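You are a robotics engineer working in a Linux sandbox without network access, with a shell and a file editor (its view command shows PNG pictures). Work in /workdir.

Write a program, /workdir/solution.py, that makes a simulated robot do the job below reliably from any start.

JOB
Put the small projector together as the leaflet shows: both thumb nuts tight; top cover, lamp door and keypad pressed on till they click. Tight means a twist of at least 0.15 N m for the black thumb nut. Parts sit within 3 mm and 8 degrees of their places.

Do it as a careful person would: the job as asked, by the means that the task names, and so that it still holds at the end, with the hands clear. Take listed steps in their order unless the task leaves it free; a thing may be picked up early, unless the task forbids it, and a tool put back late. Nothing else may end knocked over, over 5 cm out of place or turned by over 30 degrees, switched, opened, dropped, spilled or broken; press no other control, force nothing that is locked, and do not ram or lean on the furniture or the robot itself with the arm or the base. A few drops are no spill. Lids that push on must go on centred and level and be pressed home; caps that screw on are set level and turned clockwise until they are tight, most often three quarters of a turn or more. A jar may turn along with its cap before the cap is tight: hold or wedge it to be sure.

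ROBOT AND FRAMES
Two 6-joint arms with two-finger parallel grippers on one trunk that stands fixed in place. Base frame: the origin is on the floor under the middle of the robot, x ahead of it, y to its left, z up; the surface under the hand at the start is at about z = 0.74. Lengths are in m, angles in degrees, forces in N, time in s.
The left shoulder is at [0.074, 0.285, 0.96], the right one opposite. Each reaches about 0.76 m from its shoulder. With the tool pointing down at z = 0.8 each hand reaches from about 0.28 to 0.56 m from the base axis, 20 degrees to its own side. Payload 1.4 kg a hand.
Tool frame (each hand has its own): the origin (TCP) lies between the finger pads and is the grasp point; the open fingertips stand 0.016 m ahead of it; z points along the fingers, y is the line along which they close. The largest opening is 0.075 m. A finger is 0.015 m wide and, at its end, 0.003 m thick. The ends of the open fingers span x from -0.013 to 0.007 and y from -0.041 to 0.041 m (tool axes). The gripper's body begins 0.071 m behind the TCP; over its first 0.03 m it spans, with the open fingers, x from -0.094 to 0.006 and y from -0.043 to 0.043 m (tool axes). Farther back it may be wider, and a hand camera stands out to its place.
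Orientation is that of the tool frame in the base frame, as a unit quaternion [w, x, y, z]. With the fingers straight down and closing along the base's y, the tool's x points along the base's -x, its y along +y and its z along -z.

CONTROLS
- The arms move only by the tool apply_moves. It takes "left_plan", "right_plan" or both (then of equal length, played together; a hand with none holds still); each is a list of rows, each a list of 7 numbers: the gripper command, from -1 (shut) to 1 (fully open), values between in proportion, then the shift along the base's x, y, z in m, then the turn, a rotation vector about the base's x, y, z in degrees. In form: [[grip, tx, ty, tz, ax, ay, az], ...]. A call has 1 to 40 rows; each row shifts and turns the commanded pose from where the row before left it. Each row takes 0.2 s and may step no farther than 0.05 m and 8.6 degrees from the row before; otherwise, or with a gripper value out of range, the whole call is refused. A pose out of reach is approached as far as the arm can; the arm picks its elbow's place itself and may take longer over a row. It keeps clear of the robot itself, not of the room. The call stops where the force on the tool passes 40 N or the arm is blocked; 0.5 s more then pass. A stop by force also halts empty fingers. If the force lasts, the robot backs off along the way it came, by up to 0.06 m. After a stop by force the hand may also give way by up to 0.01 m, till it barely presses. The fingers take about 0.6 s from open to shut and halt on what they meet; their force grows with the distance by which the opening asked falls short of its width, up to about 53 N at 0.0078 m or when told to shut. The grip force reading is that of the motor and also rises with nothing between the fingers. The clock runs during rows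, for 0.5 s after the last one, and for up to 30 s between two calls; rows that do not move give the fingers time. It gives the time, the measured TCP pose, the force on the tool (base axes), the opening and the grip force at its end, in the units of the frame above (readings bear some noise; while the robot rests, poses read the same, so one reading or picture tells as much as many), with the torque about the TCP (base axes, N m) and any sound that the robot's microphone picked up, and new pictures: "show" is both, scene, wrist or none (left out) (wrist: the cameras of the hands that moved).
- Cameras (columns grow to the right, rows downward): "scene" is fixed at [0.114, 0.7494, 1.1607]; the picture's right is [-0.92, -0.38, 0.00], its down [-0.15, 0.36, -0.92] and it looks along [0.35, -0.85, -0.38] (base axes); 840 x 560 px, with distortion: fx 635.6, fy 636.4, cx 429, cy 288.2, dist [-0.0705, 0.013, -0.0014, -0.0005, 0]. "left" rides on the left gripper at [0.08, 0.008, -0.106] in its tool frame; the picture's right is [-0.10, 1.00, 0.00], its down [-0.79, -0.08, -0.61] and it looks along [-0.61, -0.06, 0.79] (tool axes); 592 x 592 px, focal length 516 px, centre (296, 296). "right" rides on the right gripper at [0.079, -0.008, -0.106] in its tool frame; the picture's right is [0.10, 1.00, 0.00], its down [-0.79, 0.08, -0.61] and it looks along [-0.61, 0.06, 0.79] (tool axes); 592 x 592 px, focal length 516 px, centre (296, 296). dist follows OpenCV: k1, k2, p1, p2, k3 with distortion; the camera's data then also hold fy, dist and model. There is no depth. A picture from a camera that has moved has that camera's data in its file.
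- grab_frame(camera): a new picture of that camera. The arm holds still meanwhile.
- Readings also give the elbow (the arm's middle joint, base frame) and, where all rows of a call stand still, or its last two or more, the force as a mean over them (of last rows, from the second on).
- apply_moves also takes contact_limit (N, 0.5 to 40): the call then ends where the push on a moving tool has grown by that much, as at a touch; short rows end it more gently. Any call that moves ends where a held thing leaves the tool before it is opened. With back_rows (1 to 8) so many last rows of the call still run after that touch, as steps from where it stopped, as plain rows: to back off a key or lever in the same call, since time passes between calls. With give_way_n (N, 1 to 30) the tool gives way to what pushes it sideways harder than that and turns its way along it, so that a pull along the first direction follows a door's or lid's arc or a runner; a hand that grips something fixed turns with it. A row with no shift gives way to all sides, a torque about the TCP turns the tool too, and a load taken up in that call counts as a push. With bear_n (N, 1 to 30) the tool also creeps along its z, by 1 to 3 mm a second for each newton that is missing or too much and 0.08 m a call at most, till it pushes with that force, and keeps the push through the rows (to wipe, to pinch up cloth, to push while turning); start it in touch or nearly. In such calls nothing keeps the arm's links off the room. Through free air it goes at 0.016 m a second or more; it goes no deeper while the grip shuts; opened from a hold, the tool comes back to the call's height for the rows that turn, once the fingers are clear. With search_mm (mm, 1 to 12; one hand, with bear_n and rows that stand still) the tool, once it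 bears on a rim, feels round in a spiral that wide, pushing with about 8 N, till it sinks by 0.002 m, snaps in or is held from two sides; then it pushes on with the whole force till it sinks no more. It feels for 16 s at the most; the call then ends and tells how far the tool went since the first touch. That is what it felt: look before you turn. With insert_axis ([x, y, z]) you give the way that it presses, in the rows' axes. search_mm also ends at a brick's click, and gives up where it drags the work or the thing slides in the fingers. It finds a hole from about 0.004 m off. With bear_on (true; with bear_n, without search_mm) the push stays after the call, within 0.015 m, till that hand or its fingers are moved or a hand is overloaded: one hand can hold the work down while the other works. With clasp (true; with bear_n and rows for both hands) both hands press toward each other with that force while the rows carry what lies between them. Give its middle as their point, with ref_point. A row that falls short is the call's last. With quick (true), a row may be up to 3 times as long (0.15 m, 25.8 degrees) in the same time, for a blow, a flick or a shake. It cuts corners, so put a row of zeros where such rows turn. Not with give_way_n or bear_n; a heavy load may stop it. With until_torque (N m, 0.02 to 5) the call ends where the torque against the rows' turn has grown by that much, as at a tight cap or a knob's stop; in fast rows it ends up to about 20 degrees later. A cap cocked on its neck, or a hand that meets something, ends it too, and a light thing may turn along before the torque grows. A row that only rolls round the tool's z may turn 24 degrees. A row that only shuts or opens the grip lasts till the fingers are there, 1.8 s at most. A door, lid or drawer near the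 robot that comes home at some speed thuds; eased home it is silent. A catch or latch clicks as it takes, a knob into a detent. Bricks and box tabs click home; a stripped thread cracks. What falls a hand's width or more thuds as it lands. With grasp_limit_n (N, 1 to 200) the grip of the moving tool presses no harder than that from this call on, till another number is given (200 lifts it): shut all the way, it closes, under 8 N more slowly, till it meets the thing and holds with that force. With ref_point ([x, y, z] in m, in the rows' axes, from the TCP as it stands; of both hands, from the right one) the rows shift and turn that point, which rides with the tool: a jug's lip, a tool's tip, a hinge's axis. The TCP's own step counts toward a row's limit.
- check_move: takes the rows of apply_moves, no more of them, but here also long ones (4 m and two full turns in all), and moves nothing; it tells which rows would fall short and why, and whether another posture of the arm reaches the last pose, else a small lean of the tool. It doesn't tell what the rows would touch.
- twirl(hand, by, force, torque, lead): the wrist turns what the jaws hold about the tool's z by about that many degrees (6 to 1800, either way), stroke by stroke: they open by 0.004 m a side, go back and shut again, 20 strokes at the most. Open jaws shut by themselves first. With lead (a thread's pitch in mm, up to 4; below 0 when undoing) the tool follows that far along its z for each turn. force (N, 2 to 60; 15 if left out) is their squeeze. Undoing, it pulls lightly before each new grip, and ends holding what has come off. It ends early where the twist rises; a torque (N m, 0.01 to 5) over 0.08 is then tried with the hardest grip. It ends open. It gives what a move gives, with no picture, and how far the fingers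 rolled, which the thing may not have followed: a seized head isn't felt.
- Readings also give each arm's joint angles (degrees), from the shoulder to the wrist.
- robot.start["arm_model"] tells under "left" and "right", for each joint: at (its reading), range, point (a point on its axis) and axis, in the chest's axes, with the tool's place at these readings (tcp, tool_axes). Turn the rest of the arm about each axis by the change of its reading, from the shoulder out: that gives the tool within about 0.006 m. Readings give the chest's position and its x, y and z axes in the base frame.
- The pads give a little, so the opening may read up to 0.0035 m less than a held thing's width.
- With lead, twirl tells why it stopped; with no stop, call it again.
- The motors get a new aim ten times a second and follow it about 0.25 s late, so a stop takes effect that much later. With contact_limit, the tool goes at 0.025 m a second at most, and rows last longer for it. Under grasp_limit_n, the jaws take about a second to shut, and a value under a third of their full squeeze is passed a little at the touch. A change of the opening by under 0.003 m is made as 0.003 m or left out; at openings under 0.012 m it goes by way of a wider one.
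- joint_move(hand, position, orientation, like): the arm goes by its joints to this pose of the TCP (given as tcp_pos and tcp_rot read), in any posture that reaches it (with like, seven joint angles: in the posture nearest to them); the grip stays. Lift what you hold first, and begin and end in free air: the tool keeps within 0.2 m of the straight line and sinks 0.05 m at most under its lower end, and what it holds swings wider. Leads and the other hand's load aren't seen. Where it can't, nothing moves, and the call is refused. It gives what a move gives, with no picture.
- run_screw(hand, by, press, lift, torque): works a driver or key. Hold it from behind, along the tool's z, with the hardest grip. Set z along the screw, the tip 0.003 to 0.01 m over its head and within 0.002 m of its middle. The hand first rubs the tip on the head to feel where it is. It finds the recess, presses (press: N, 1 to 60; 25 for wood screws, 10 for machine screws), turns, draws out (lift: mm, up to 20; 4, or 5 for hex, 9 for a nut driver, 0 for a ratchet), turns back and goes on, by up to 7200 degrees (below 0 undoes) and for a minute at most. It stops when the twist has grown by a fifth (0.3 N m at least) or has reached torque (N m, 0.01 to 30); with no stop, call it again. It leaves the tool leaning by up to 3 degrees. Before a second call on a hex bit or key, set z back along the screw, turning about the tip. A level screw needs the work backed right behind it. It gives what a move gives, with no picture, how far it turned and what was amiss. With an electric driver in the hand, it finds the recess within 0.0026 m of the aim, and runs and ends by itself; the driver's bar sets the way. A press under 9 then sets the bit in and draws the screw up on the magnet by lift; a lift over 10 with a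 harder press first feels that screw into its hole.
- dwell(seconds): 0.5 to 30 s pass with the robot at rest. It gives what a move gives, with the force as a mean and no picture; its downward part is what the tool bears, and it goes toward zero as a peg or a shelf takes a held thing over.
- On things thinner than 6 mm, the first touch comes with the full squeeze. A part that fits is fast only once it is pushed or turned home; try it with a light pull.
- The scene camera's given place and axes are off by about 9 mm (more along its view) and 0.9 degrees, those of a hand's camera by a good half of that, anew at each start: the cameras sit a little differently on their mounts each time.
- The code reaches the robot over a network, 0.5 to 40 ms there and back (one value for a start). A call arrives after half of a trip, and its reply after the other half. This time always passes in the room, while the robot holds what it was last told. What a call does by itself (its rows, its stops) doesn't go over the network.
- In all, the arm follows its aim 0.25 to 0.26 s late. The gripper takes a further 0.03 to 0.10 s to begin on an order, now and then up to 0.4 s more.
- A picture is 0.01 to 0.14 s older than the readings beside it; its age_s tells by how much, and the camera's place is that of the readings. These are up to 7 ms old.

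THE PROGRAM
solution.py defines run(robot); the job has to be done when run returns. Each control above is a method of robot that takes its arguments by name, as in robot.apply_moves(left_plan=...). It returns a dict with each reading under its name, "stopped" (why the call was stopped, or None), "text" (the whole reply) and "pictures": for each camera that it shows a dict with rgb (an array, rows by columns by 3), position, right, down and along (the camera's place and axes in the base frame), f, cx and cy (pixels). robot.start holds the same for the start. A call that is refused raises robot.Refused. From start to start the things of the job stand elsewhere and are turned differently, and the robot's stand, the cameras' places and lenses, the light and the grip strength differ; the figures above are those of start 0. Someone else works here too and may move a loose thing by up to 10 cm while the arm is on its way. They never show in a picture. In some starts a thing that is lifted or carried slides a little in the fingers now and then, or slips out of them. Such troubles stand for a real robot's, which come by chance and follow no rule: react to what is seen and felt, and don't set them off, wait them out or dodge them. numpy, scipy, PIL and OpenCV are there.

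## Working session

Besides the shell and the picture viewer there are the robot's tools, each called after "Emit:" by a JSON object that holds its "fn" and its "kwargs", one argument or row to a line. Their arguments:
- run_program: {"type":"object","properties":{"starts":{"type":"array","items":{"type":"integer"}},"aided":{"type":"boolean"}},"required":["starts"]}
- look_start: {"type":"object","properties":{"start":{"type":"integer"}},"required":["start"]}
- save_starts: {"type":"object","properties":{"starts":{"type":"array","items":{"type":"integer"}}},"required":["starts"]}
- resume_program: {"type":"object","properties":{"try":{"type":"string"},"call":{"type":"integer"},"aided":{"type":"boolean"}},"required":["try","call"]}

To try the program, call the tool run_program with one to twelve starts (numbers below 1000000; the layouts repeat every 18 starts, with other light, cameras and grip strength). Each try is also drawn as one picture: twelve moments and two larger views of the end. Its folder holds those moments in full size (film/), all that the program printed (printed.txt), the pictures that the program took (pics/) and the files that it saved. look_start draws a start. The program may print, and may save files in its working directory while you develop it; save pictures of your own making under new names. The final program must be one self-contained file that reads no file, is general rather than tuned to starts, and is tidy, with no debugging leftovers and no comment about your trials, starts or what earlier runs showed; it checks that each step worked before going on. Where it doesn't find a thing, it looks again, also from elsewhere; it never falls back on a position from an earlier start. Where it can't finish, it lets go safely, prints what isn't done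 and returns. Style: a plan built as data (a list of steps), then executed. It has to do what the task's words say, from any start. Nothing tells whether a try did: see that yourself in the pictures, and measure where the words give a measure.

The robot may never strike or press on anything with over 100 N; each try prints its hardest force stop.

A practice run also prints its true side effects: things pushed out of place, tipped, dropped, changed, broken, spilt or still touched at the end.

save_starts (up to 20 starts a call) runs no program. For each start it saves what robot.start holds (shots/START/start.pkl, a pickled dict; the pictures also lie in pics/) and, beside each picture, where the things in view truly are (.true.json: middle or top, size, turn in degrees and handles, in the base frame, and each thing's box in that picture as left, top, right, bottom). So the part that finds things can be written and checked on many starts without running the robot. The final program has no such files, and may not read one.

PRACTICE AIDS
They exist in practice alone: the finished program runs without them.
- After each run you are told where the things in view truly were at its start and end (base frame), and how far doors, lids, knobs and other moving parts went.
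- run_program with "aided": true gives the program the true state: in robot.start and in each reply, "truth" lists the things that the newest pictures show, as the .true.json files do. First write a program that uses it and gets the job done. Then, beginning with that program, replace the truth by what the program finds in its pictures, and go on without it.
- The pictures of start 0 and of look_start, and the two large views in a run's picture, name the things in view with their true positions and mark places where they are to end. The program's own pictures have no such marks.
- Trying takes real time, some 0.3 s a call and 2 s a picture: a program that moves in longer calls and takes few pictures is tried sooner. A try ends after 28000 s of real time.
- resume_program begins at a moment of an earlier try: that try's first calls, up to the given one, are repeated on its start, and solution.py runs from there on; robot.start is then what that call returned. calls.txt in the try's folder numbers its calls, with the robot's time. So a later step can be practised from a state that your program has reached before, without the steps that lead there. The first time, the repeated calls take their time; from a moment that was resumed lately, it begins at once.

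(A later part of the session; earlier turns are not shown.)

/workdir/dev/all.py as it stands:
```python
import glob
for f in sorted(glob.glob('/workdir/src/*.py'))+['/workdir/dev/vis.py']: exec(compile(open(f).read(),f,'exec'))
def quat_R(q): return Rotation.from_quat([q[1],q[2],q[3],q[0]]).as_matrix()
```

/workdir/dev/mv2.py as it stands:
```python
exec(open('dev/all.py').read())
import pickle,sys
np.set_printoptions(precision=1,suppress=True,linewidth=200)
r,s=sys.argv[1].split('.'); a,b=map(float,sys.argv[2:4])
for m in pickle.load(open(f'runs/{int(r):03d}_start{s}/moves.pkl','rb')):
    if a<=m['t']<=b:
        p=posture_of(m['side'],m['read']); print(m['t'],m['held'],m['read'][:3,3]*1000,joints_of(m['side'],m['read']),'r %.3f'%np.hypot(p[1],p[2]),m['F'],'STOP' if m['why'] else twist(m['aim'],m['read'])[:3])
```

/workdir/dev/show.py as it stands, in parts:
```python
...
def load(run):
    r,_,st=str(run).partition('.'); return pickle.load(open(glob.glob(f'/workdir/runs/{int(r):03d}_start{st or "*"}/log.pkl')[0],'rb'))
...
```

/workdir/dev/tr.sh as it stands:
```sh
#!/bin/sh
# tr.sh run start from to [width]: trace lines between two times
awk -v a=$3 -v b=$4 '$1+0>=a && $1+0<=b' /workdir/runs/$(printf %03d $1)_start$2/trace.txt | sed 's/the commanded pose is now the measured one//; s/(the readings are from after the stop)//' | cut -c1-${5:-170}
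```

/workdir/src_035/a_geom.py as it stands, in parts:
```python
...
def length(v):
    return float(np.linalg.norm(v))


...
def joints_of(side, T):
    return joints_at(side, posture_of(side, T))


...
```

```bash
cd /workdir && python dev/show.py 35.50 183 183r -c=2 && cp v/s.jpg v/s1.jpg; python dev/mv2.py 35.37 416 476 | cut -c1-220 | head -60; cat src/i_scout.py
```

```text
416.9 None [ 587.  -276.5  832.1] [  8.4  54.2  60.8  53.2 122.8  82.8] r 0.473 [0.7, -0.2, 0.9] [ 0.2 -1.   1.3]
423.0 None [718.3 -96.3 839.4] [16.7 71.3 39.  15.9 85.7 -8.4] r 0.504 [-6.9, -2.2, -0.8] [-0.1  3.7  6.4]
423.8 None [718.7 -96.1 842.2] [16.7 71.2 38.7 16.2 85.7 -8.5] r 0.504 [-8.1, -2.6, -0.5] [-0.5  3.5  3.6]
424.5 None [718.8 -96.1 842.3] [16.7 71.  39.  15.9 85.7 -8.4] r 0.504 [-8.4, -2.5, -0.7] [-0.6  3.5  3.5]
426.7 None [723.  -90.2 837.9] [17.1 74.2 33.7 17.8 85.8 -8.1] r 0.508 [-10.0, -3.1, 0.4] [ 0.5  0.2 -1.5]
428.4 None [717.9 -89.5 827.6] [17.1 75.2 33.  19.4 85.2 -7.6] r 0.509 [-11.7, -3.8, 0.1] [2. 1. 6.]
430.1 None [716.3 -88.7 832.4] [17.  74.3 33.6 19.7 84.5 -7.5] r 0.509 [-15.3, -4.0, -0.6] [5.1 0.9 8.7]
431.1 None [709.5 -89.3 825.4] [17.3 74.1 34.3 21.1 85.1 -7.4] r 0.508 [11.5, 2.6, -0.1] STOP
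432.7 None [703.  -90.7 822.3] [17.3 73.8 34.5 23.2 85.2 -7.3] r 0.508 [8.2, 3.4, -0.6] STOP
434.3 None [696.5 -95.1 822.4] [17.1 73.4 33.9 26.3 85.1 -7.5] r 0.508 [7.9, 2.3, -0.8] STOP
435.9 None [689.  -97.6 820.9] [17.1 73.  34.  28.8 85.2 -7.5] r 0.508 [8.0, 2.1, -0.6] STOP
437.5 None [ 680.  -100.4  817.6] [17.2 72.8 33.7 31.8 85.3 -7.6] r 0.508 [-8.0, -2.5, -1.0] STOP
438.2 None [687.9 -99.9 839.5] [17.  71.2 33.4 31.1 85.2 -7.8] r 0.509 [5.1, 1.5, -0.3] [ -2.8   0.4 -13.2]
439.1 None [688.  -99.6 840.5] [17.  71.6 32.3 31.8 85.3 -7.8] r 0.509 [-5.9, -1.4, -1.1] [ -2.9   0.1 -14.2]
443.8 None [724.2 -86.8 848.1] [16.9 72.3 36.5 15.2 84.5 -7. ] r 0.506 [-10.7, -3.1, 0.2] [ -4.3   0.9 -15.2]
444.6 None [722.9 -87.4 845.1] [16.9 72.3 36.9 15.2 84.4 -7. ] r 0.506 [-10.3, -2.1, -0.9] [ -3.    1.5 -12.2]
445.3 None [722.9 -87.4 845.2] [16.9 72.2 36.9 15.2 84.4 -7. ] r 0.506 [-9.7, -2.1, -0.4] [ -3.    1.5 -12.3]
447.5 None [726.7 -86.4 833.5] [16.8 75.4 33.3 15.8 84.3 -7. ] r 0.509 [-8.6, -2.4, 0.4] [ -2.8  -0.3 -12.7]
449.2 None [710.1 -90.7 800.4] [17.  76.4 35.1 18.3 84.8 -6.9] r 0.507 [7.4, 2.4, -2.0] STOP
451.5 None [696.8 -94.8 816.5] [17.  73.5 35.1 24.7 84.9 -6.8] r 0.507 [11.4, 3.8, -0.5] STOP
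453.2 None [692.9 -94.7 835.3] [17.2 72.2 33.1 28.9 85.  -6.8] r 0.509 [-29.1, -8.8, -1.1] [ 0.9 -0.4 -8.2]
454.1 None [686.9 -97.3 819.1] [17.1 73.5 32.9 30.1 84.9 -6.8] r 0.509 [-8.3, -3.0, -0.8] [6.9 2.2 8. ]
462.9 None [717.  -89.9 841.4] [17.1 73.3 33.7 20.1 85.  -8.3] r 0.508 [13.7, 4.8, -1.1] STOP
464.4 None [713.8 -91.6 829.9] [17.1 74.2 33.5 20.9 85.3 -8.6] r 0.509 [11.5, 4.3, -0.2] STOP
466.0 None [701.1 -97.9 806.5] [17.  74.9 35.1 23.  85.6 -9. ] r 0.507 [-4.1, -1.9, -0.6] STOP
468.0 None [ 694.5 -101.1  817.6] [17.  73.6 33.9 27.3 85.9 -9.5] r 0.508 [15.6, 5.0, -3.2] STOP
469.6 None [ 687.  -103.4  817. ] [17.  73.  34.3 29.5 86.  -9.8] r 0.508 [3.5, 0.9, -0.9] STOP
470.7 None [ 696.3 -102.9  830. ] [ 17.   72.8  33.1  28.4  86.4 -10.2] r 0.509 [-4.8, -1.3, -1.7] [-2.4 -0.8 -4.9]
471.5 None [ 696.2 -102.9  830. ] [ 17.   72.7  33.2  28.4  86.4 -10.1] r 0.509 [-4.8, -1.4, -1.0] [-2.3 -0.8 -4.9]
473.7 None [ 677.2 -108.5  808.9] [ 17.   73.   34.6  32.3  86.3 -10.2] r 0.508 [11.6, 3.3, -1.6] STOP
474.7 None [ 681.  -107.4  826.5] [ 17.   72.   33.3  33.2  86.3 -10.1] r 0.509 [-7.3, -2.6, 1.0] [ -6.1  -1.4 -22.5]
475.4 None [ 681.  -107.1  826.6] [ 17.   71.8  33.7  32.9  86.4 -10.1] r 0.508 [-7.9, -2.4, -0.5] [ -6.1  -1.7 -22.6]


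# ---------------------------------------------------------------- looking

IN_HAND = np.array([0.6, 0.3, 0.6, 0.4, 0.8, 0.4])
TUMBLED = np.array([12, 12, 12, 20, 20, 15])


def overlap(*pair):
    """Whether two things would take up the same room."""
    small, large = sorted(pair, key=lambda thing: length(thing.kind.size))
    points = carry(inv(large.T) @ small.T, small.kind.middle + (box_points(small.shape, 0.01) - small.kind.middle) * 0.7)
    inside = np.all((points > large.shape.low - (0, 0, 0.02)) & (points < large.shape.high), 1)
    return inside.any() and (large.sort != "holder" or small.sort in LARGE)


def first_guess(kind):
    """Spreads of the pose of a thing that has just been found; a small one may stand on the holder."""
    return (40, 40, 0.2, 0.2, 0.2, 12) if kind in LARGE else (40, 40, 5, 3.5, 3.5, 12)


class Scout:
    """The robot at its bench: what it knows of it, and how it finds out more."""

    def __init__(self, robot):
        start = robot.start
        self.world = Map({hand: inv(tool_pose(start, hand)) @ camera_pose(start["pictures"][hand]) for hand in SIDES})
        self.arms = {hand: Arm(robot, hand, self.world) for hand in SIDES}
        self.bench = Bench(scene_view(start["pictures"]["scene"]))
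        self.robot, self.working, self.lookouts = robot, None, {}

    def park(self, arm):
        arm.travel(pose((0.3, 0.55 * arm.side, 0.96), tool_turn(40 * arm.side)), 0.93)

    def use(self, arm):
        """Gives the room over the bench to one arm."""
        if self.working not in (None, arm):
            self.park(self.working)
        self.working = arm

    def in_sight(self, arm):
        return sorted(self.world.in_sight(self.view), key=lambda thing: (thing is not arm.held, -length(thing.kind.size)))

    def see(self, arm, *wanted):
        """Takes a picture and learns from all that it shows; tells whether the wanted things are in it.

        Where something is amiss it looks a second time, and then forgets the things that have gone."""
        world = self.world
        for _ in range(2):
            self.view, seen, gone = view, _, _ = arm.look(), set(), []
            for thing in self.in_sight(arm):
                if thing is arm.held:
                    world.loosen(thing, IN_HAND)
                fit = world.observe(view, thing, thing in wanted)
                if fit.good:
                    seen.add(thing)
                elif world.has_gone(view, thing, fit):
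                    gone.append(thing)
            if seen.issuperset(wanted) and not gone:
                break
            arm.rest()
        for thing in gone:
            thing.forget()
        return seen.issuperset(wanted)

    def confirm(self, arm, confirmed):
        """Adds to a set the things that the last picture shows just where they are taken to be."""
        world, view = self.world, self.view
        for thing in self.in_sight(arm):
            if thing not in confirmed and thing.known and world.is_sharp(view, thing):
                fit = world.match(view, thing)
                if fit.count >= 30 and fit.surprise < 35 and fit.share >= (0.72 if thing.merit else 0.5) and fit.worst > 0.3:
                    world.learn(view, thing, fit)
                    confirmed.add(thing)
                elif world.has_gone(view, thing, fit):
                    thing.forget()

    def try_out(self, model, T, others):
        """Fits a supposed thing to the last picture; returns it with its merit, which is zero for a poor fit."""
        thing = self.world.trial(model, self.world.resting(model.sort, T), first_guess(model.sort))
        fit = self.world.match(self.view, thing, T, others=scene_of(others))
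        if fit.count >= 40 and fit.share > 0.68 and fit.surprise < 25:
            agreed, without, shown = resemblance(self.view, thing.shape, fit.T, scene_of(others))
            free = stands_free(self.view, thing.shape, fit.T, scene_of(t for t in others if t.sort != "holder"))
            merit = fit.share * agreed * fit.count ** 0.2 * min(1.0, free / 0.75)
            merit *= 1.4 if any(gap_between(fit.T, slot)[0] < 0.004 for slot in self.slots_for(model.sort)) else 1.0
            thing.merit = merit * (merit > 1.05 and agreed > without + 0.1 and shown > (0.35 if thing.sort in LARGE else 0.6))
        thing.local = fit.T
        return thing

    def slots_for(self, kind):
        """The poses at which the holder, whichever way round it stands, would have a part of this kind."""
        holder = self.world["holder"]
        if kind not in SLOTS or holder not in self.world.in_sight(self.view):
            return []
        return [holder.T @ flat(0, way * SLOTS[kind] / 1000, FLOOR / 1000) for way in BOTH]

    def candidates(self, finder, model):
        """Poses at which the last picture may show a thing."""
        count = len(stances(model.sort)) if model.sort in SLIM or model.last is not None else 1
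        return [T for stance in range(count) for _, T in finder.sightings(model.sort, model.looks, stance)] + self.slots_for(model.sort)

    def rummage(self, thing):
        """Searches the last picture for a part that has come to rest in or on other things, and enters it into the map."""
        world, view, seat = self.world, self.view, SEATS[thing.name]
        scene, poses = scene_of(world.in_sight(view)), []
        if world[seat.host] in world.in_sight(view):
            poses += [raised(world[seat.host].T @ seat.S, height) for height in (0, seat.depth, seat.entry)]
        if thing.searches > 1 and thing.sort not in LARGE:
            finder, relief = Finder(view, view.hidden, view.cover(scene, 20), as_expected(view, scene), BENCH + 0.025), Relief(scene)
            poses += [P for T in self.candidates(finder, thing) for P in perches(view, thing.sort, T, relief)]

        def fitted(T):
            fit = world.match(view, world.trial(thing, T, TUMBLED), T, others=scene)
            agreed, without, shown = resemblance(view, thing.shape, fit.T, scene) if fit.count >= 40 else (0, 0, 0)
            return fit.share * agreed * fit.count ** 0.2 * (fit.share > 0.4 and agreed > without + 0.1 and shown > 0.35), fit.T

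        found = [(0.0, None)] + [fitted(T) for T in poses]
        for keep in (6, 3):
            found += [fitted(T) for merit, T in sorted(found, key=lambda item: -item[0])[:keep] if merit]
        merit, T = max(found, key=lambda item: item[0])
        if merit > 1.0:
            world.put(thing, T, TUMBLED)
            world.learn(view, thing, world.match(view, thing, T))
            thing.merit, thing.grounded = merit, True

    def adopt(self, found, confirmed):
        """Enters a find into the map, as a known thing or in place of weaker claims; returns a set of what it is."""
        world, view = self.world, self.view
        twins = [t for t in world.loose() if t.sort == found.sort]
        turns = (found.T, found.T @ HALF_TURN) if found.sort in TWO_FACED else copies(found.sort, found.T)
        for thing in (t for t in twins if t.known and t not in confirmed):
            fit = world.match(view, thing, min(turns, key=lambda T: gap_between(T, thing.T)[1]))
            if fit.surprise < 35 and fit.share > 0.6:
                break
        else:
            rivals = [t for t in world.loose() if t.known and overlap(found, t)]
            thing = min(twins, key=lambda t: (t not in rivals, t.merit), default=None)
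            if thing is None or any(t.merit * (1.5 if t in confirmed else 1) >= found.merit for t in rivals + [thing]):
                return set()
            for other in rivals + [thing]:
                other.forget()
            world.put(thing, world.resting(found.sort, found.T), first_guess(found.sort))
            thing.grounded = found.sort in LARGE
            fit = world.match(view, thing, found.T)
        world.learn(view, thing, fit)
        thing.merit = max(thing.merit, found.merit)
        return {thing}

    def scan(self, arm):
        """Takes a picture and enters into the map whatever it shows; returns the things that it is taken to show."""
        world, confirmed = self.world, set()
        self.view = view = arm.look()
        self.confirm(arm, confirmed)
        settled = {t for t in world.known(*confirmed)
                   if t.parent is not None or t.sightings > 1 and t.merit > 1.5 and world.is_sharp(view, t)}
        models = {t.sort: t for t in world.loose() if t not in settled and not (t in confirmed and t.merit > 1.5)}
        sure = confirmed | settled.intersection(world.in_sight(view))
        hidden = view.hidden | view.cover(scene_of(t for t in sure if t.sort != "holder"), 2)
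        pixels = np.indices(view.size[::-1])[::-1].reshape(2, -1).T
        on_bench = self.bench.possible[self.bench.cells(view.on_level(pixels, BENCH + 0.02))] > 0
        finder = Finder(view, hidden, on_bench.reshape(hidden.shape), view.bare)
        for large in (True, False):
            before = view.camera
            found = [self.try_out(model, T, sure) for model in models.values()
                     if (model.sort in LARGE) == large for T in self.candidates(finder, model)]
            for thing in sorted((thing for thing in found if thing.merit), key=lambda thing: -thing.merit):
                thing = self.try_out(thing, view.camera @ inv(before) @ thing.T, sure)
                if thing.merit:
                    sure = {t for t in sure | self.adopt(thing, sure | settled) if t.known}
        confirmed |= sure - settled
        self.confirm(arm, confirmed)
        for thing in self.missing():
            if not thing.known and thing.last is not None and thing.name in SEATS:
                self.rummage(thing)
        return [thing for thing in confirmed | sure if thing.known]

    def missing(self):
        return [thing for thing in self.world.loose() if not thing.certain]

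    def search(self, interest, done):
        """Looks wherever there is most of interest, till the gain that is left says it is done; returns the views."""
        bench, views = self.bench, []
        interest = (interest * bench.possible)[bench.COARSE].ravel()
        costs = {arm: spots.costs.copy() for arm, spots in self.lookouts.items() if arm.held is None or arm.held.sort not in LARGE}
        for _ in range(32):
            puzzling = [thing for thing in self.missing() if thing.known]
            options = [(*self.lookouts[arm].best(arm.T, interest, puzzling, costs[arm]), arm) for arm in costs]
            index, gain, arm = max(options, key=lambda option: option[1] * (1.0 if option[2] is self.working else 0.45))
            if done(gain):
                break
            self.use(arm)
            arm.travel(self.lookouts[arm].poses[index], 0.92)
            costs[arm][index] += 10
            shown = scene_of(thing for thing in self.scan(arm) if thing.certain and thing.sort != "holder")
            odd = bench.as_shown(self.view, self.view.hidden | (self.view.bare > 0.5) | self.view.cover(shown, 10))[0]
            odd = cv2.dilate(cv2.morphologyEx(odd, cv2.MORPH_OPEN, disc(1)), disc(5))[bench.COARSE].ravel()
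            interest = interest * (1 - np.where(odd, 0.6, 0.95) * self.lookouts[arm].shown_from(arm.T))
            views.append(self.view.without_colours())
        self.ground_all()
        return views

    def ground_all(self):
        for thing in self.world.known():
            if not thing.grounded and self.world["holder"].known:
                self.world.ground(thing)
                thing.grounded = True

    def chart(self, views):
        """Notes where these views show the bare bench, and where the leaflet stands."""
        scene = scene_of(self.world.known())
        for view in views:
            view.camera = view.eye.camera(view.read)
            self.bench.note(view, scene)
        self.bench.votes += self.bench.covered(scene)
        self.world.put(self.world["leaflet"], self.bench.leaflet_pose(scene), np.zeros(6))

    def survey(self):
        """Gets to know the hands, the bench and all that is on it."""
        for arm in self.arms.values():
            self.park(arm)
        for arm in self.arms.values():
            self.lookouts[arm] = Lookouts(arm, arm.find_fingers(), self.bench.places)
        self.chart(self.search(self.bench.promise, lambda gain: gain < 12 and not self.missing()))
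        return True

    def find(self, wanted):
        """Looks for a thing and for any other that has gone: first about where they were, and then all over the bench."""
        for _ in range(8):
            due = [thing for thing in self.missing() if thing.searches < (3 if thing is wanted and not thing.known else 1)]
            if not due:
                break
            thing = min(due, key=lambda thing: thing is wanted)
            thing.searches += 1
            if thing.searches > 1:
                self.bench.possible = cv2.dilate(self.bench.possible, np.ones((1, 51), np.uint8))
            if thing.sort == "case":
                thing.looks = Shape(self.world.whole(thing))
            near = np.zeros(self.bench.SIZE) if thing.last is None else np.sum((self.bench.points - thing.last[:2]) ** 2, -1)
            self.search(np.exp(-near / 0.09 ** 2) + 0.02, lambda gain: thing.certain)
        if not wanted.known:
            raise Impossible(f"the {wanted.kind.title} is nowhere to be seen")

    def check_spot(self, thing, T):
        """Looks to make sure that the bench is bare where a thing is to stand."""
        spot = self.bench.covered([(thing.shape, T)])
        if not self.bench.is_free(spot, self.search(spot, lambda gain: gain < 2), scene_of(self.world.known())):
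            raise Trouble(f"something is in the way of the {thing.kind.title}")
```

View /workdir/v/s1.jpg

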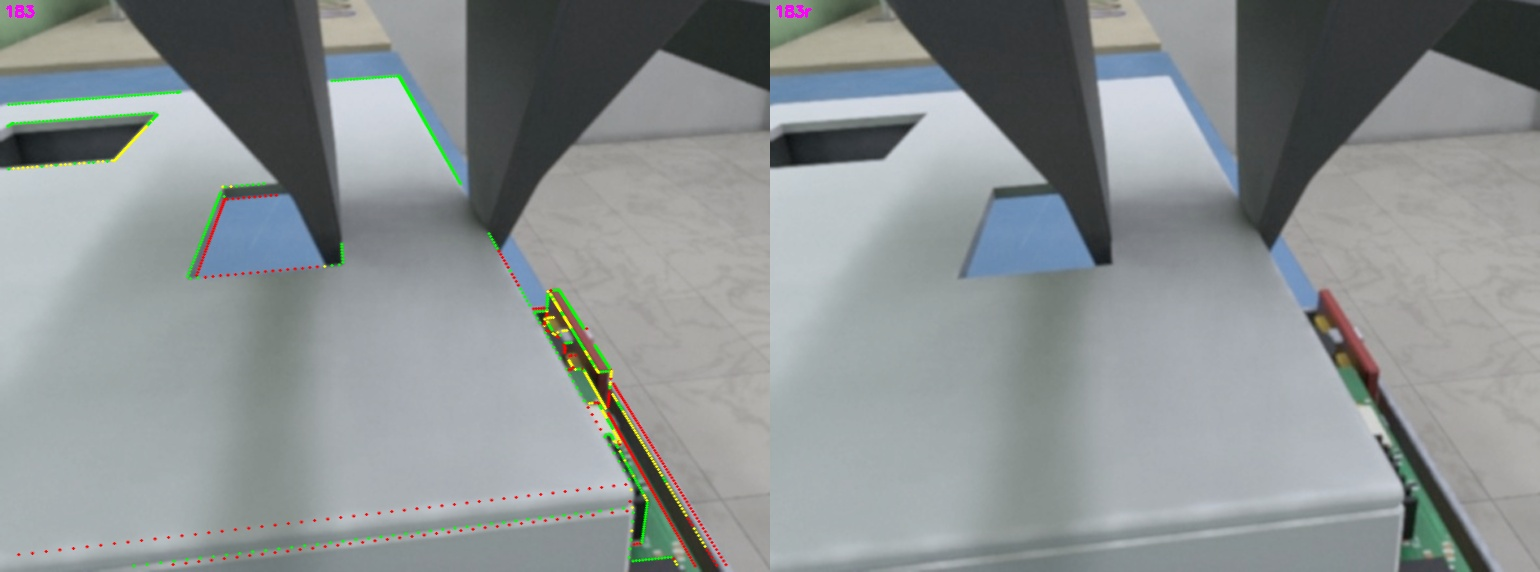

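```bash
cd /workdir && dev/tr.sh 35 37 483 880 200 | grep -v "settled\|descended" | cut -c1-190 | head -120
```

```text
 483.7     see#59 cover 0.26/0.16/56 d1.8,0.1 REJ | mains 0.34/0.15/265 d1.4,0.1 REJ | fan~ 0.90/0.88/250 d9.3,0.1
 483.7   TROUBLE no room to grip the exhaust fan
 483.7   RECOVER None
 486.0   PICK fan right at [728.6 -82.9] tilt 54 w 50 SKEW 52
 493.6     see#60 fan 0.72/0.68/274 d1.8,0.3
 499.7     closed 50.1 28.8
 500.4     see#61 fan~ 0.63/0.48/293 s12 d7.3,13.9 | mains 0.20/0.16/85 d0.2,0.0 REJ
 500.4   SET fan [568. -72.] 165 lean 0
 505.7     see#62 fan 0.81/0.76/291 d0.2,0.3 | cover 0.83/0.76/84 d3.8,0.2 | lamp 0.90/0.81/136 d1.8,0.1 | speaker 1.00/0.99/53 d0.1,0.0
 515.1     see#63 cover 0.63/0.60/134 d1.5,0.1 | lamp 0.83/0.65/142 d1.1,0.1 | fan 0.84/0.81/392 d0.7,0.2 | speaker 0.99/0.98/64 d0.3,0.0
 515.1   PICK fan right at [570.  -70.2] tilt 25 w 15 
 520.1     see#64 mains 0.84/0.76/341 d2.1,0.2 | lamp 0.91/0.89/489 d0.4,0.1 | fan 1.00/1.00/284 d0.4,0.6
 530.1     closed 14.3 29.1
 530.8     see#65 fan 1.00/1.00/162 d1.5,0.8 | mains 0.80/0.78/422 d2.3,0.2 | lamp 0.90/0.87/461 d0.4,0.1
 530.8   INSERT fan right tilt 24
 536.6     see#66 fan 0.90/0.89/147 d0.2,0.1 | case 0.93/0.92/833 d2.9,0.2 | mains 0.88/0.74/128 d0.2,0.0 | blower 0.74/0.65/113 d1.2,0.1
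 539.9     see#67 fan 0.67/0.64/158 d0.0,0.1 | case 0.92/0.90/860 d1.5,0.1 | mains 0.99/0.99/50 d0.4,0.1 | blower 0.80/0.78/141 d0.1,0.0
 549.7     felt True [0.7 0.8 7.9 0.2 0.  0.1] [3.7, -0.1, 2.4] z 819.2
 554.1     see#68 case 0.87/0.83/755 d0.4,0.0 | fan 0.88/0.87/172 d0.6,0.5 | blower 0.85/0.82/163 d0.2,0.0
 554.1     seated [-0.2  0.2 -0.5  0.5 -0.1 -0.2]
 554.1 STEP 5 fit the lamp call 380
 554.1   PICK lamp right at [ 569.7 -146.2] tilt 18 w 8 
 559.0     see#69 case 0.91/0.84/337 d2.9,0.2 | mains 0.84/0.81/608 s21 d1.7,0.2 | lamp 0.93/0.91/482 d0.3,0.1
 568.9     closed 7.5 28.6
 569.6     see#70 lamp 0.93/0.84/392 d0.4,0.6 | case 0.89/0.79/318 d0.4,0.1 | mains 0.84/0.84/215 d0.6,0.1
 569.6   INSERT lamp right tilt 18
 573.9     see#71 lamp 0.85/0.79/385 d0.2,0.2 | case 0.77/0.62/417 s20 d5.5,0.3 | mains 0.88/0.87/603 d0.0,0.0
 577.6     see#72 lamp 0.72/0.72/376 d0.1,0.2 | case 0.86/0.82/448 d1.7,0.2 | mains 0.88/0.84/456 d0.1,0.1
 581.6     felt True [-0.3  0.3 -2.3  0.4 -0.3  0.1] [-0.9, 0.4, 0.1] z 812.8
 586.0     see#73 case 0.87/0.82/362 d1.1,0.1 | mains 0.88/0.85/484 d0.9,0.1 | lamp 0.72/0.69/409 d0.9,0.3
 586.0     seated [-0.3 -0.1 -0.7 -0.3  0.1 -0.2]
 586.0 STEP 6 fit the blower call 407
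 586.0   PICK blower right at [ 591.9 -480.4] tilt -10 w 46 
 593.1     see#74 case 0.18/0.18/514 d2.3,0.1 REJ | blower~ 0.84/0.77/554 d11.5,0.1
 595.7       ! apply_moves {} {'stopped': 'stopped in row 6 (right hand): the force on the tool passed its limit at 40 N ; '}
 595.7   TROUBLE stopped in row 6 (right hand): the force on the tool passed its limit at 40 N ; 
 595.7   RECOVER None
 597.8   PICK blower right at [ 600.2 -487.5] tilt 25 w 46 
 605.0     see#75 case 0.86/0.83/130 d0.6,0.0 | blower 0.86/0.82/529 s30 d7.8,1.0
 613.6     closed 45.1 26.6
 614.5     see#76 blower 0.68/0.60/419 d1.0,0.2 | case 0.73/0.67/314 s15 d2.9,0.2
 614.5   INSERT blower right tilt 25
 618.7     see#77 blower 0.79/0.76/418 d0.3,0.2 | case 0.91/0.89/881 d2.3,0.1
 622.0     see#78 blower 0.73/0.67/402 d0.1,0.3 | case 0.84/0.75/576 d2.2,0.2
 632.0     felt True [ 0.   0.5 -1.2  0.3  0.2 -0. ] [1.8, 0.1, 2.5] z 778.4
 636.4     see#79 case 0.86/0.82/784 d0.9,0.1 | blower 0.73/0.69/434 d0.6,0.2
 636.4     seated [-0.2  0.5 -0.4  0.1  0.1 -0.1]
 636.4 STEP 7 fit the ballast card call 442
 636.4   PICK ballast left at [404.    6.9] tilt 20 w 36 
 647.8     see#80 holder 0.68/0.68/432 d3.0,0.2 | mains 0.83/0.80/792 d0.2,0.0 | ballast 0.61/0.41/541 d1.2,0.9 | filter 0.54/0.51/450 d0.4,0.1 | speaker 1.00/1.00/55 d0.3,0.1 | nut 1 0.98/0
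 653.7     closed 34.9 26.8
 655.0     see#81 ballast~ 0.75/0.75/454 s22 d4.6,9.7 | holder 0.80/0.68/545 d0.8,0.1 | mains 0.90/0.83/369 d0.2,0.0 | filter 0.88/0.70/152 d0.0,0.0 | speaker 0.97/0.95/222 d0.4,0.0 | nut 1 
 655.0   SET ballast [555.3 155.3] 135 lean 90
 660.8     see#82 ballast 0.78/0.76/459 d0.5,0.9 | speaker 0.91/0.87/227 d0.6,0.1
 669.7     see#83 mains 0.86/0.79/108 d2.7,0.4 | ballast 0.84/0.83/538 d2.1,0.6 | speaker 0.65/0.65/67 d0.1,0.1
 669.7   PICK ballast left at [556.3 156.6] tilt 20 w 36 
 673.5     see#84 mains 0.84/0.76/191 d1.4,0.1 | ballast 0.88/0.88/548 d1.1,0.1 | speaker 0.95/0.92/247 d0.9,0.1
 679.1     closed 35.1 28.2
 679.8     see#85 ballast 0.73/0.68/462 d0.7,0.3 | speaker 0.93/0.90/227 d1.0,0.1
 679.8   SET ballast [465.4 556.7] -75 lean 90
 687.8     see#86 ballast 0.76/0.65/462 d0.2,0.0
 696.1     see#87 ballast~ 0.81/0.81/544 d1.1,0.9
 696.1   PICK ballast left at [465.5 557.7] tilt 50 w 56 
 702.2     see#88 cover 0.81/0.74/94 d2.3,0.2 | ballast 0.62/0.47/508 d1.2,0.1
 709.4     closed 55.0 28.4
 710.1     see#89 ballast 0.55/0.53/397 d0.7,0.4 | cover 0.58/0.61/88 d0.9,0.1 | door 0.96/0.96/66 d0.6,0.0
 710.1   SET ballast [424.  48.] 120 lean 0
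 719.8     see#90 ballast 0.85/0.83/385 d0.2,0.1 | holder 0.80/0.72/156 d3.7,0.2 | filter 0.73/0.73/424 s10 d0.4,0.6 | speaker 0.97/0.91/39 d1.8,0.3 | nut 1 0.98/0.97/110 d0.2,0.2 | nut 2 1.
 728.0     see#91 holder 0.78/0.73/132 d1.4,0.1 | ballast 0.86/0.83/289 d2.0,0.2 | filter 0.68/0.68/281 s9 d0.4,0.2 | nut 1 0.97/0.96/110 d0.5,0.1 | nut 2 0.98/0.97/109 d0.3,0.1 | spacer 2 1
 728.0   PICK ballast right at [422.7  49.3] tilt -0 w 12 
 742.5     see#92 holder 0.74/0.65/479 d0.8,0.1 | ballast 0.86/0.81/323 d0.9,0.2 | filter 0.51/0.43/485 d0.3,0.1 | speaker 1.00/1.00/33 d0.3,0.0 | nut 1 0.99/0.99/117 d0.1,0.1
 753.6     closed 11.5 25.9
 754.7     see#93 ballast 0.86/0.73/275 d0.3,0.5 | filter 0.40/0.44/79 d1.7,0.1 REJ | nut 1 0.98/0.97/118 d1.1,0.1
 754.7   SET ballast [ 544. -144.] 90 lean 0
 762.6     see#94 ballast~ 0.83/0.72/274 d3.7,4.3 | case 0.93/0.93/109 d2.4,0.1 | holder 0.46/0.36/466 d0.6,0.1 REJ | mains 0.87/0.87/414 d0.7,0.1
 769.8     see#95 case 0.90/0.86/264 d1.3,0.1 | holder 0.55/0.54/301 d1.0,0.1 | mains 0.89/0.86/323 d0.5,0.1 | ballast 0.72/0.65/404 s11 d6.1,3.1
 769.8   PICK ballast right at [ 543.6 -140.7] tilt 0 w 12 
 773.4     see#96 case 0.92/0.92/252 d1.0,0.1 | holder 0.60/0.60/391 d0.5,0.1 | mains 0.87/0.85/353 d0.4,0.1 | ballast 0.71/0.66/326 d0.1,0.1
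 781.0     closed 11.5 25.5
 783.0     see#97 ballast 0.57/0.56/273 d2.3,0.7 | case 0.92/0.91/101 d1.0,0.0 | holder 0.31/0.18/490 d0.2,0.1 REJ | mains 0.88/0.84/263 d0.6,0.0
 783.0   INSERT ballast right tilt 0
 787.9     see#98 ballast 0.80/0.58/254 d0.3,0.2 | case 0.97/0.95/568 d1.7,0.1
 793.3     see#99 ballast 0.68/0.61/285 d0.3,0.3 | case 0.95/0.94/588 d0.6,0.1
 803.9     felt True [-1.6 -0.5  1.7 -0.2  0.3 -0.1] [-4.8, 1.2, 0.7] z 789.2
 809.0     see#100 case 0.93/0.91/655 d1.7,0.3 | ballast 0.63/0.58/334 d1.1,1.1
 809.0     seated [ 0.2 -0.2 -1.1 -0.5 -1.   0.1]
 809.0 STEP 8 fit the mains board call 562
 809.0   PICK mains right at [ 665.7 -168.4] tilt 32 w 26 
 816.6     see#101 case 0.24/0.25/66 d2.6,0.2 REJ | mains~ 0.85/0.77/900 d11.4,0.2
 819.1       ! apply_moves {} {'stopped': 'stopped in row 5 (right hand): the force on the tool passed its limit at 64 N ; '}
 819.1   TROUBLE stopped in row 5 (right hand): the force on the tool passed its limit at 64 N ; 
 819.1   RECOVER None
 821.7   PICK mains right at [ 675.5 -164.1] tilt 32 w 26 
 828.9     see#102 mains 0.86/0.72/748 d1.8,1.1
 830.6   TROUBLE something is in the way of the right hand
 830.6   RECOVER None
 832.6   PICK mains right at [ 675.3 -165.4] tilt 32 w 26 
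 837.1     see#103 mains 0.78/0.52/900 s11 d4.3,0.1
 846.5     closed 25.6 27.9
 847.2     see#104 mains~ 0.73/0.51/742 d4.8,0.8 | case 0.29/0.15/94 d2.5,0.1 REJ
 847.2   INSERT mains right tilt 32
 854.1     see#105 mains 0.75/0.66/729 d0.2,0.3 | case 0.97/0.93/207 d0.9,0.1
 859.1     see#106 mains 0.69/0.50/660 d0.1,0.2 | case 0.84/0.76/322 d1.2,0.1
 867.5     felt True [-0.6  0.7 -0.1  0.3  0.2 -0.2] [-0.4, -0.6, 3.1] z 779.1
 872.0     see#107 case 0.81/0.67/486 d0.7,0.1 | mains 0.83/0.66/709 d1.0,0.1
 872.0     seated [-0.1 -0.2  1.   0.  -0.1 -0.1]
 872.0 STEP 9 fit the filter call 606
 872.0   PICK filter right at [456.9 -15.8] tilt 1 w 50 
 879.1     see#108 holder 0.88/0.68/282 d1.5,0.1 | filter 0.75/0.69/473 d0.8,0.3 | speaker 0.95/0.90/145 s9 d1.3,0.3 | nut 1 0.98/0.97/134 d0.2,0.0 | nut 2 1.00/1.00/137 d0.4,0.2 | spacer 2 
```

```bash
cd /workdir && sed -n 70,148p src/a_geom.py; cat dev/mv2.py; grep -n "by_direction" -B3 -A12 src/d_fit.py | head -90
```

```text
def wrap(angle, period=360.0):
    return (angle + period / 2) % period - period / 2


def length(v):
    return float(np.linalg.norm(v))


def gap_between(A, B):
    """Distance and angle between two poses."""
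    return length(A[:3, 3] - B[:3, 3]), length(turn_of(A[:3, :3] @ B[:3, :3].T))


def blend(A, B, t):
    R = turn(t * turn_of(B[:3, :3] @ A[:3, :3].T)) @ A[:3, :3]
    return pose(A[:3, 3] + t * (B[:3, 3] - A[:3, 3]), R)


# -------------------------------------------------------------- kinematics

SIDES = {"left": 1, "right": -1}
UPPER_ARM, FOREARM, FOREARM_RISE = 0.264, 0.245, 0.06
SHOULDER_OUT, WRIST_LINK, HAND_LENGTH, HAND_OFFSET = 0.02, 0.074, 0.1663, 0.044
JOINT_LOW = np.array([-148.0, -88, 2, -88, 2, -118])
JOINT_HIGH = np.array([173.0, 118, 175, 88, 178, 118])
TOOL_IN_WRIST = np.array([[0.0, 0, 1], [0, 1, 0], [-1, 0, 0]])
DOWN = np.diag([-1.0, 1, -1])


def shoulder(side):
    return np.array([0.06, 0.3 * side, 0.96])


def posture_of(side, T):
    """A tool pose, or an array of them, as heading, wrist radius, wrist height, pitch, swing and roll."""
    x, y, z, p = np.moveaxis(T[..., :3, :], (-1, -2), (0, 1))
    w = [p[k] - HAND_LENGTH * z[k] - HAND_OFFSET * x[k] - shoulder(side)[k] for k in range(3)]
    heading = np.arctan2(w[1], w[0])
    c, s = np.cos(heading), np.sin(heading)
    pitch = np.arctan2(-z[2], c * z[0] + s * z[1])
    swing = np.arcsin(np.clip(c * z[1] - s * z[0], -1, 1))
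    ahead, aside, cp, sp = c * y[0] + s * y[1], c * y[1] - s * y[0], np.cos(pitch), np.sin(pitch)
    roll = np.arctan2(sp * ahead + cp * y[2], np.cos(swing) * aside + np.sin(swing) * (sp * y[2] - cp * ahead))
    radius = np.hypot(w[0], w[1]) - SHOULDER_OUT - WRIST_LINK * cp
    return np.array([np.degrees(heading), radius, w[2] + WRIST_LINK * sp, *np.degrees([pitch, swing, roll])])


def pose_of(side, posture):
    heading, radius, height, pitch, swing, roll = posture
    R = rz(heading)
    p = shoulder(side) + R @ (radius + SHOULDER_OUT, 0, height)
    R = R @ ry(pitch)
    p = p + R[:, 0] * WRIST_LINK
    R = R @ rz(swing) @ rx(roll)
    return pose(p + R @ (HAND_LENGTH, 0, -HAND_OFFSET), R @ TOOL_IN_WRIST)


def joints_of(side, T):
    return joints_at(side, posture_of(side, T))


def joints_at(side, posture):
    """Joint angles for a posture, with the arm straight where it is out of reach."""
    heading, radius, height, pitch, swing, roll = posture
    fore = np.hypot(FOREARM, FOREARM_RISE)
    cosine = np.clip((radius ** 2 + height ** 2 - UPPER_ARM ** 2 - fore ** 2) / (2 * UPPER_ARM * fore), -1, 1)
    bend = np.arccos(cosine)
    lift = np.degrees(np.arctan2(radius, height) - np.arctan2(fore * np.sin(bend), UPPER_ARM + fore * cosine))
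    elbow = np.degrees(bend + np.arctan2(FOREARM_RISE, FOREARM))
    return np.array([-side * heading, lift, elbow, pitch - lift - elbow + 90, 90 + side * swing, -side * roll])


def tool_of(side, q):
    wrist = ry(q[1]) @ (0, 0, UPPER_ARM) + ry(q[1] + q[2] - 90) @ (FOREARM, 0, FOREARM_RISE)
    return pose_of(side, (-side * q[0], wrist[0], wrist[2], q[1] + q[2] + q[3] - 90,
                          side * (q[4] - 90), -side * q[5]))

exec(open('dev/all.py').read())
import pickle,sys
np.set_printoptions(precision=1,suppress=True,linewidth=200)
r,s=sys.argv[1].split('.'); a,b=map(float,sys.argv[2:4])
for m in pickle.load(open(f'runs/{int(r):03d}_start{s}/moves.pkl','rb')):
    if a<=m['t']<=b:
        p=posture_of(m['side'],m['read']); print(m['t'],m['held'],m['read'][:3,3]*1000,joints_of(m['side'],m['read']),'r %.3f'%np.hypot(p[1],p[2]),m['F'],'STOP' if m['why'] else twist(m['aim'],m['read'])[:3])
152-    def __len__(self):
153-        return len(self.points)
154-
155:    def by_direction(self, weights=1.0):
156-        """How much the points tell of a shift in each of several directions of the picture."""
157-        angles = np.radians(np.arange(0, 180, 15))
158-        return (self.trust * weights) @ (self.normal @ [np.cos(angles), np.sin(angles)]) ** 2
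159-
160-    def search(self, reach):
161-        """Rates each place within reach pixels across each edge, and keeps the best few."""
162-        steps = np.arange(-reach - 3, reach + 3.01, 0.5)
163-        along = self.normal[:, ::-1] * (-1, 1)
164-        line = self.spots[:, None] + self.normal[:, None] * steps[:, None]
165-        shades = sum(self.view.sample(self.view.opponent, line + along[:, None] * k) for k in (-1.2, 0, 1.2)) / 3
166-        wanted = self.outer - self.inner
167-        contrast = np.linalg.norm(wanted, axis=1)[:, None]
--
256-            T = twisted(T, np.linalg.solve(information + prior, pull))
257-        miss, weight = outline.misses(back @ T, 2.5)[:2]
258-        matched = np.clip(weight / outline.trust / 0.35, 0, 1) * (np.abs(miss) < 1.8)
259:        worst = np.min((outline.by_direction(matched) + 4) / (outline.by_direction() + 4))
260-        result = Fit(T, float(matched @ outline.trust / outline.trust.sum()), float(worst), len(outline), information)
261-    return result
262-
```

```bash
cd /workdir && python dev/mv2.py 35.37 586 598 | cut -c1-160; python dev/mv2.py 35.37 809 846 | cut -c1-160; cat > dev/fstat.py <<'E'
exec(open('dev/all.py').read())
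import pickle,glob
np.set_printoptions(precision=1,suppress=True,linewidth=200)
for d in sorted(glob.glob('runs/03[045]_start*')):
    try: M=pickle.load(open(d+'/moves.pkl','rb'))
    except Exception: continue
    out=[]
    for side in (1,-1):
        q=np.array([joints_of(m['side'],m['read']) for m in M if m['side']==side]); F=np.array([length(m['F']) for m in M if m['side']==side])
        s=''
        for lo,hi in ((20,30),(30,35),(35,40),(40,45),(45,55),(55,70)):
            k=(q[:,2]>=lo)&(q[:,2]<hi)
            s+=f' {k.sum():3d}:{np.percentile(F[k],80) if k.any() else 0:4.0f}'
        out.append(s)
    print(d[5:],' |'.join(out))
E
python dev/fstat.py
```

```text
586.0 None [ 617.8 -368.1  842.9] [ -6.9  56.8  53.2  43.6  84.5 -21.5] r 0.486 [1.3, -0.2, 0.4] [ -2.9  -0.6 -10.8]
592.4 None [ 597.  -498.3  816.6] [-25.9  67.9  38.7  64.   85.1 109.3] r 0.504 [3.8, -2.1, 0.5] [ -3.6   0.3 -14.6]
593.1 None [ 596.9 -498.3  816.6] [-25.9  67.8  38.8  63.9  85.1 109.3] r 0.504 [2.8, -1.5, 0.4] [ -3.5   0.3 -14.6]
595.7 None [ 596.  -496.1  792.4] [-25.9  72.4  34.9  65.4  84.5 109.7] r 0.507 [0.2, -0.2, -3.7] STOP
596.8 None [ 608.6 -500.9  819.9] [-25.7  70.8  32.6  65.5  84.5 109.6] r 0.509 [-5.6, 2.0, -0.3] [-12.6   4.1 -24.6]
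597.8 None [ 606.7 -500.4  815.7] [-25.7  71.2  32.5  65.8  84.7 109.6] r 0.509 [2.6, -0.4, 0.2] [-10.7   3.6 -20.4]
809.0 None [ 519.4 -408.   817.3] [-16.8  49.3  71.1  51.9  92.6  57.9] r 0.453 [1.3, -0.7, 0.1] [ -8.4   2.6 -14.7]
815.2 None [ 668.5 -173.2  797.7] [11.7 71.4 37.8 36.2 89.  -2.9] r 0.505 [13.9, 1.6, -1.0] [-5.8  5.2 -8.6]
815.9 None [ 670.2 -173.2  799.3] [11.7 71.4 37.5 36.1 88.9 -2.9] r 0.505 [9.8, 2.2, 0.7] [ -7.5   5.2 -10.2]
816.6 None [ 670.1 -173.2  799.2] [11.7 71.6 37.1 36.4 88.9 -2.9] r 0.506 [9.6, 2.2, 0.3] [ -7.4   5.2 -10.1]
819.1 None [ 661.2 -165.2  792.8] [12.7 73.2 34.5 39.9 89.6 -2.5] r 0.508 [-11.3, -2.5, -0.4] STOP
820.8 None [ 649.8 -165.6  793.4] [13.2 73.1 33.6 43.7 91.  -1.6] r 0.509 [-31.0, -7.4, -2.0] [2.3 1.9 0.4]
821.7 None [ 639.9 -168.8  779. ] [13.2 73.2 36.  43.6 91.1 -1.7] r 0.507 [-26.8, -6.5, -2.8] [12.2  5.1 14.8]
828.2 None [ 696.5 -161.8  823.9] [12.8 70.5 37.3 29.4 91.7 -1.6] r 0.505 [7.1, 1.5, 0.9] [-1.8 -1.3 -0.6]
828.9 None [ 696.3 -161.6  823.7] [12.8 70.4 37.5 29.3 91.7 -1.6] r 0.505 [5.6, 1.1, -0.5] [-1.6 -1.5 -0.4]
830.6 None [ 695.4 -162.7  823.4] [12.7 69.5 39.5 28.  91.9 -0.6] r 0.503 [-13.4, -3.1, 0.2] [-1.  -2.1 -4.2]
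831.7 None [ 708.8 -158.6  843.1] [12.9 69.8 36.4 27.2 92.5 -0.2] r 0.506 [-13.2, -3.1, -0.6] [-1.2 -2.7 -4.8]
832.6 None [ 709.7 -160.2  844.6] [12.8 70.4 34.9 28.3 92.6 -0.1] r 0.508 [2.1, 1.1, 0.7] [-2.1 -1.1 -6.3]
835.7 None [ 682.8 -164.6  809.4] [12.7 69.1 41.9 29.  91.7 -0.1] r 0.501 [-1.8, 0.8, 3.1] [-2.7 -0.2 -7.2]
836.4 None [ 682.6 -163.8  810.2] [12.8 69.1 41.9 29.1 91.8 -0.2] r 0.501 [0.1, -0.7, 1.2] [-2.5 -1.  -8. ]
837.1 None [ 682.6 -163.8  810.2] [12.8 69.1 41.9 29.1 91.8 -0.2] r 0.501 [-0.5, 0.1, 0.0] [-2.5 -1.  -8. ]
838.8 None [ 678.7 -162.4  805.3] [13.  67.8 45.5 26.7 91.8  0.1] r 0.497 [2.9, 1.3, -0.1] [-2.8 -2.4 -8.5]
840.3 None [ 675.4 -166.3  797.5] [12.8 68.  46.6 26.4 91.6 -1.3] r 0.495 [-4.8, -1.2, 0.3] [-0.2 -2.4 -2.8]
841.8 None [ 679.9 -166.8  806.5] [12.5 67.9 45.2 27.  91.1 -1.9] r 0.497 [-13.5, -2.1, -0.1] [-2.2 -1.9 -6.2]
843.4 None [ 675.9 -166.7  796.2] [12.7 68.1 46.7 26.  91.7 -1.1] r 0.495 [-7.4, -1.1, 0.4] [-0.1 -1.5  0.7]
844.3 None [ 678.7 -165.5  793.4] [12.8 68.6 46.6 24.9 91.5 -1.5] r 0.495 [0.9, 0.8, 0.3] [-0.7 -2.3 -7.8]
845.0 None [ 678.4 -166.2  785.2] [12.7 69.7 46.2 24.7 91.6 -1.5] r 0.496 [-4.5, -1.0, 0.7] [-0.4 -1.6 -4.6]
030_start29    0:   0   0:   0   0:   0   0:   0   2:   3  70:   3 |   0:   0   0:   0   0:   0   0:   0  10:   3 108:   4
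030_start31    0:   0   0:   0   0:   0   0:   0   9:   6  26:   5 |   0:   0   0:   0   4:  11  10:  14  69:  10 239:   8
030_start33    0:   0   0:   0   0:   0   0:   0   3:   2  33:   3 |   0:   0   0:   0   0:   0   0:   0  37:  10 152:   7
030_start44    0:   0   0:   0   0:   0   0:   0   9:   9  36:   3 |   0:   0   0:   0   0:   0   9:   4  49:  10 209:   7
034_start34    0:   0   0:   0   0:   0   0:   0   0:   0  16:   3 |   0:   0   3:   8   5:   7   4:   5  39:   8 117:   6
034_start35    0:   0   0:   0   3:   9   4:   8  61:   6  32:   5 |   6:   9   0:   0   7:   3  16:  10  37:  10 190:   7
034_start36    0:   0   0:   0   0:   0   0:   0   6:   9  57:   9 |   1:   7   2:   4   4:  12   0:   0  17:   8 114:   5
034_start38    0:   0   0:   0   0:   0   0:   0  52:  10  79:   8 |   0:   0   0:   0   3:   7   4:   6  48:   8 249:   7
034_start40    0:   0   0:   0   0:   0   8:  11  45:   9  65:   5 |   1:   6   0:   0   6:   7   8:   5  28:   9 254:   7
034_start41    0:   0   0:   0   0:   0   1:  12  28:   7 149:   6 |   0:   0   0:   0   0:   0   0:   0   9:   8  66:   5
034_start46    0:   0   0:   0   0:   0   1:  11  14:  11  10:   4 |   0:   0   0:   0   0:   0   0:   0  26:   6 108:   7
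034_start47    0:   0   0:   0   0:   0   0:   0   0:   0  28:   3 |   0:   0   0:   0   0:   0   4:   6  16:   5 122:   4
035_start37    0:   0   0:   0   0:   0   0:   0  17:   6  93:   5 |   0:   0  31:  16  25:  14  11:   7  89:   9 338:   7
035_start39    0:   0   0:   0   6:   4   0:   0  26:   7  32:   5 |   0:   0   0:   0   2:  11  15:   6  47:   7 236:   7
035_start50    0:   0   0:   0   0:   0   9:   9  50:   7 181:   6 |   5:   7   1:   3   2:   3  14:  11  10:   4  86:   5
035_start52    0:   0   0:   0   0:   0   0:   0   0:   0  38:   5 |   0:   0   0:   0   0:   0   0:   0  20:   8 170:   7
035_start54    0:   0   0:   0   0:   0   0:   0   2:   2  69:   9 |   0:   0   0:   0   0:   0   0:   0  24:   7 104:   5
035_start56    0:   0   0:   0   1:   2   3:   8  28:   5 244:   6 |   0:   0   0:   0   0:   0   0:   0  17:   7  68:   4
035_start60    0:   0   0:   0   0:   0   0:   0  20:  11 123:   8 |   0:   0   0:   0   0:   0   4:   7  22:  10 146:   7
035_start65    0:   0   0:   0   0:   0   0:   0   6:   5  34:   6 |   0:   0   0:   0   0:   0   2:   4  45:   9 229:   7
```

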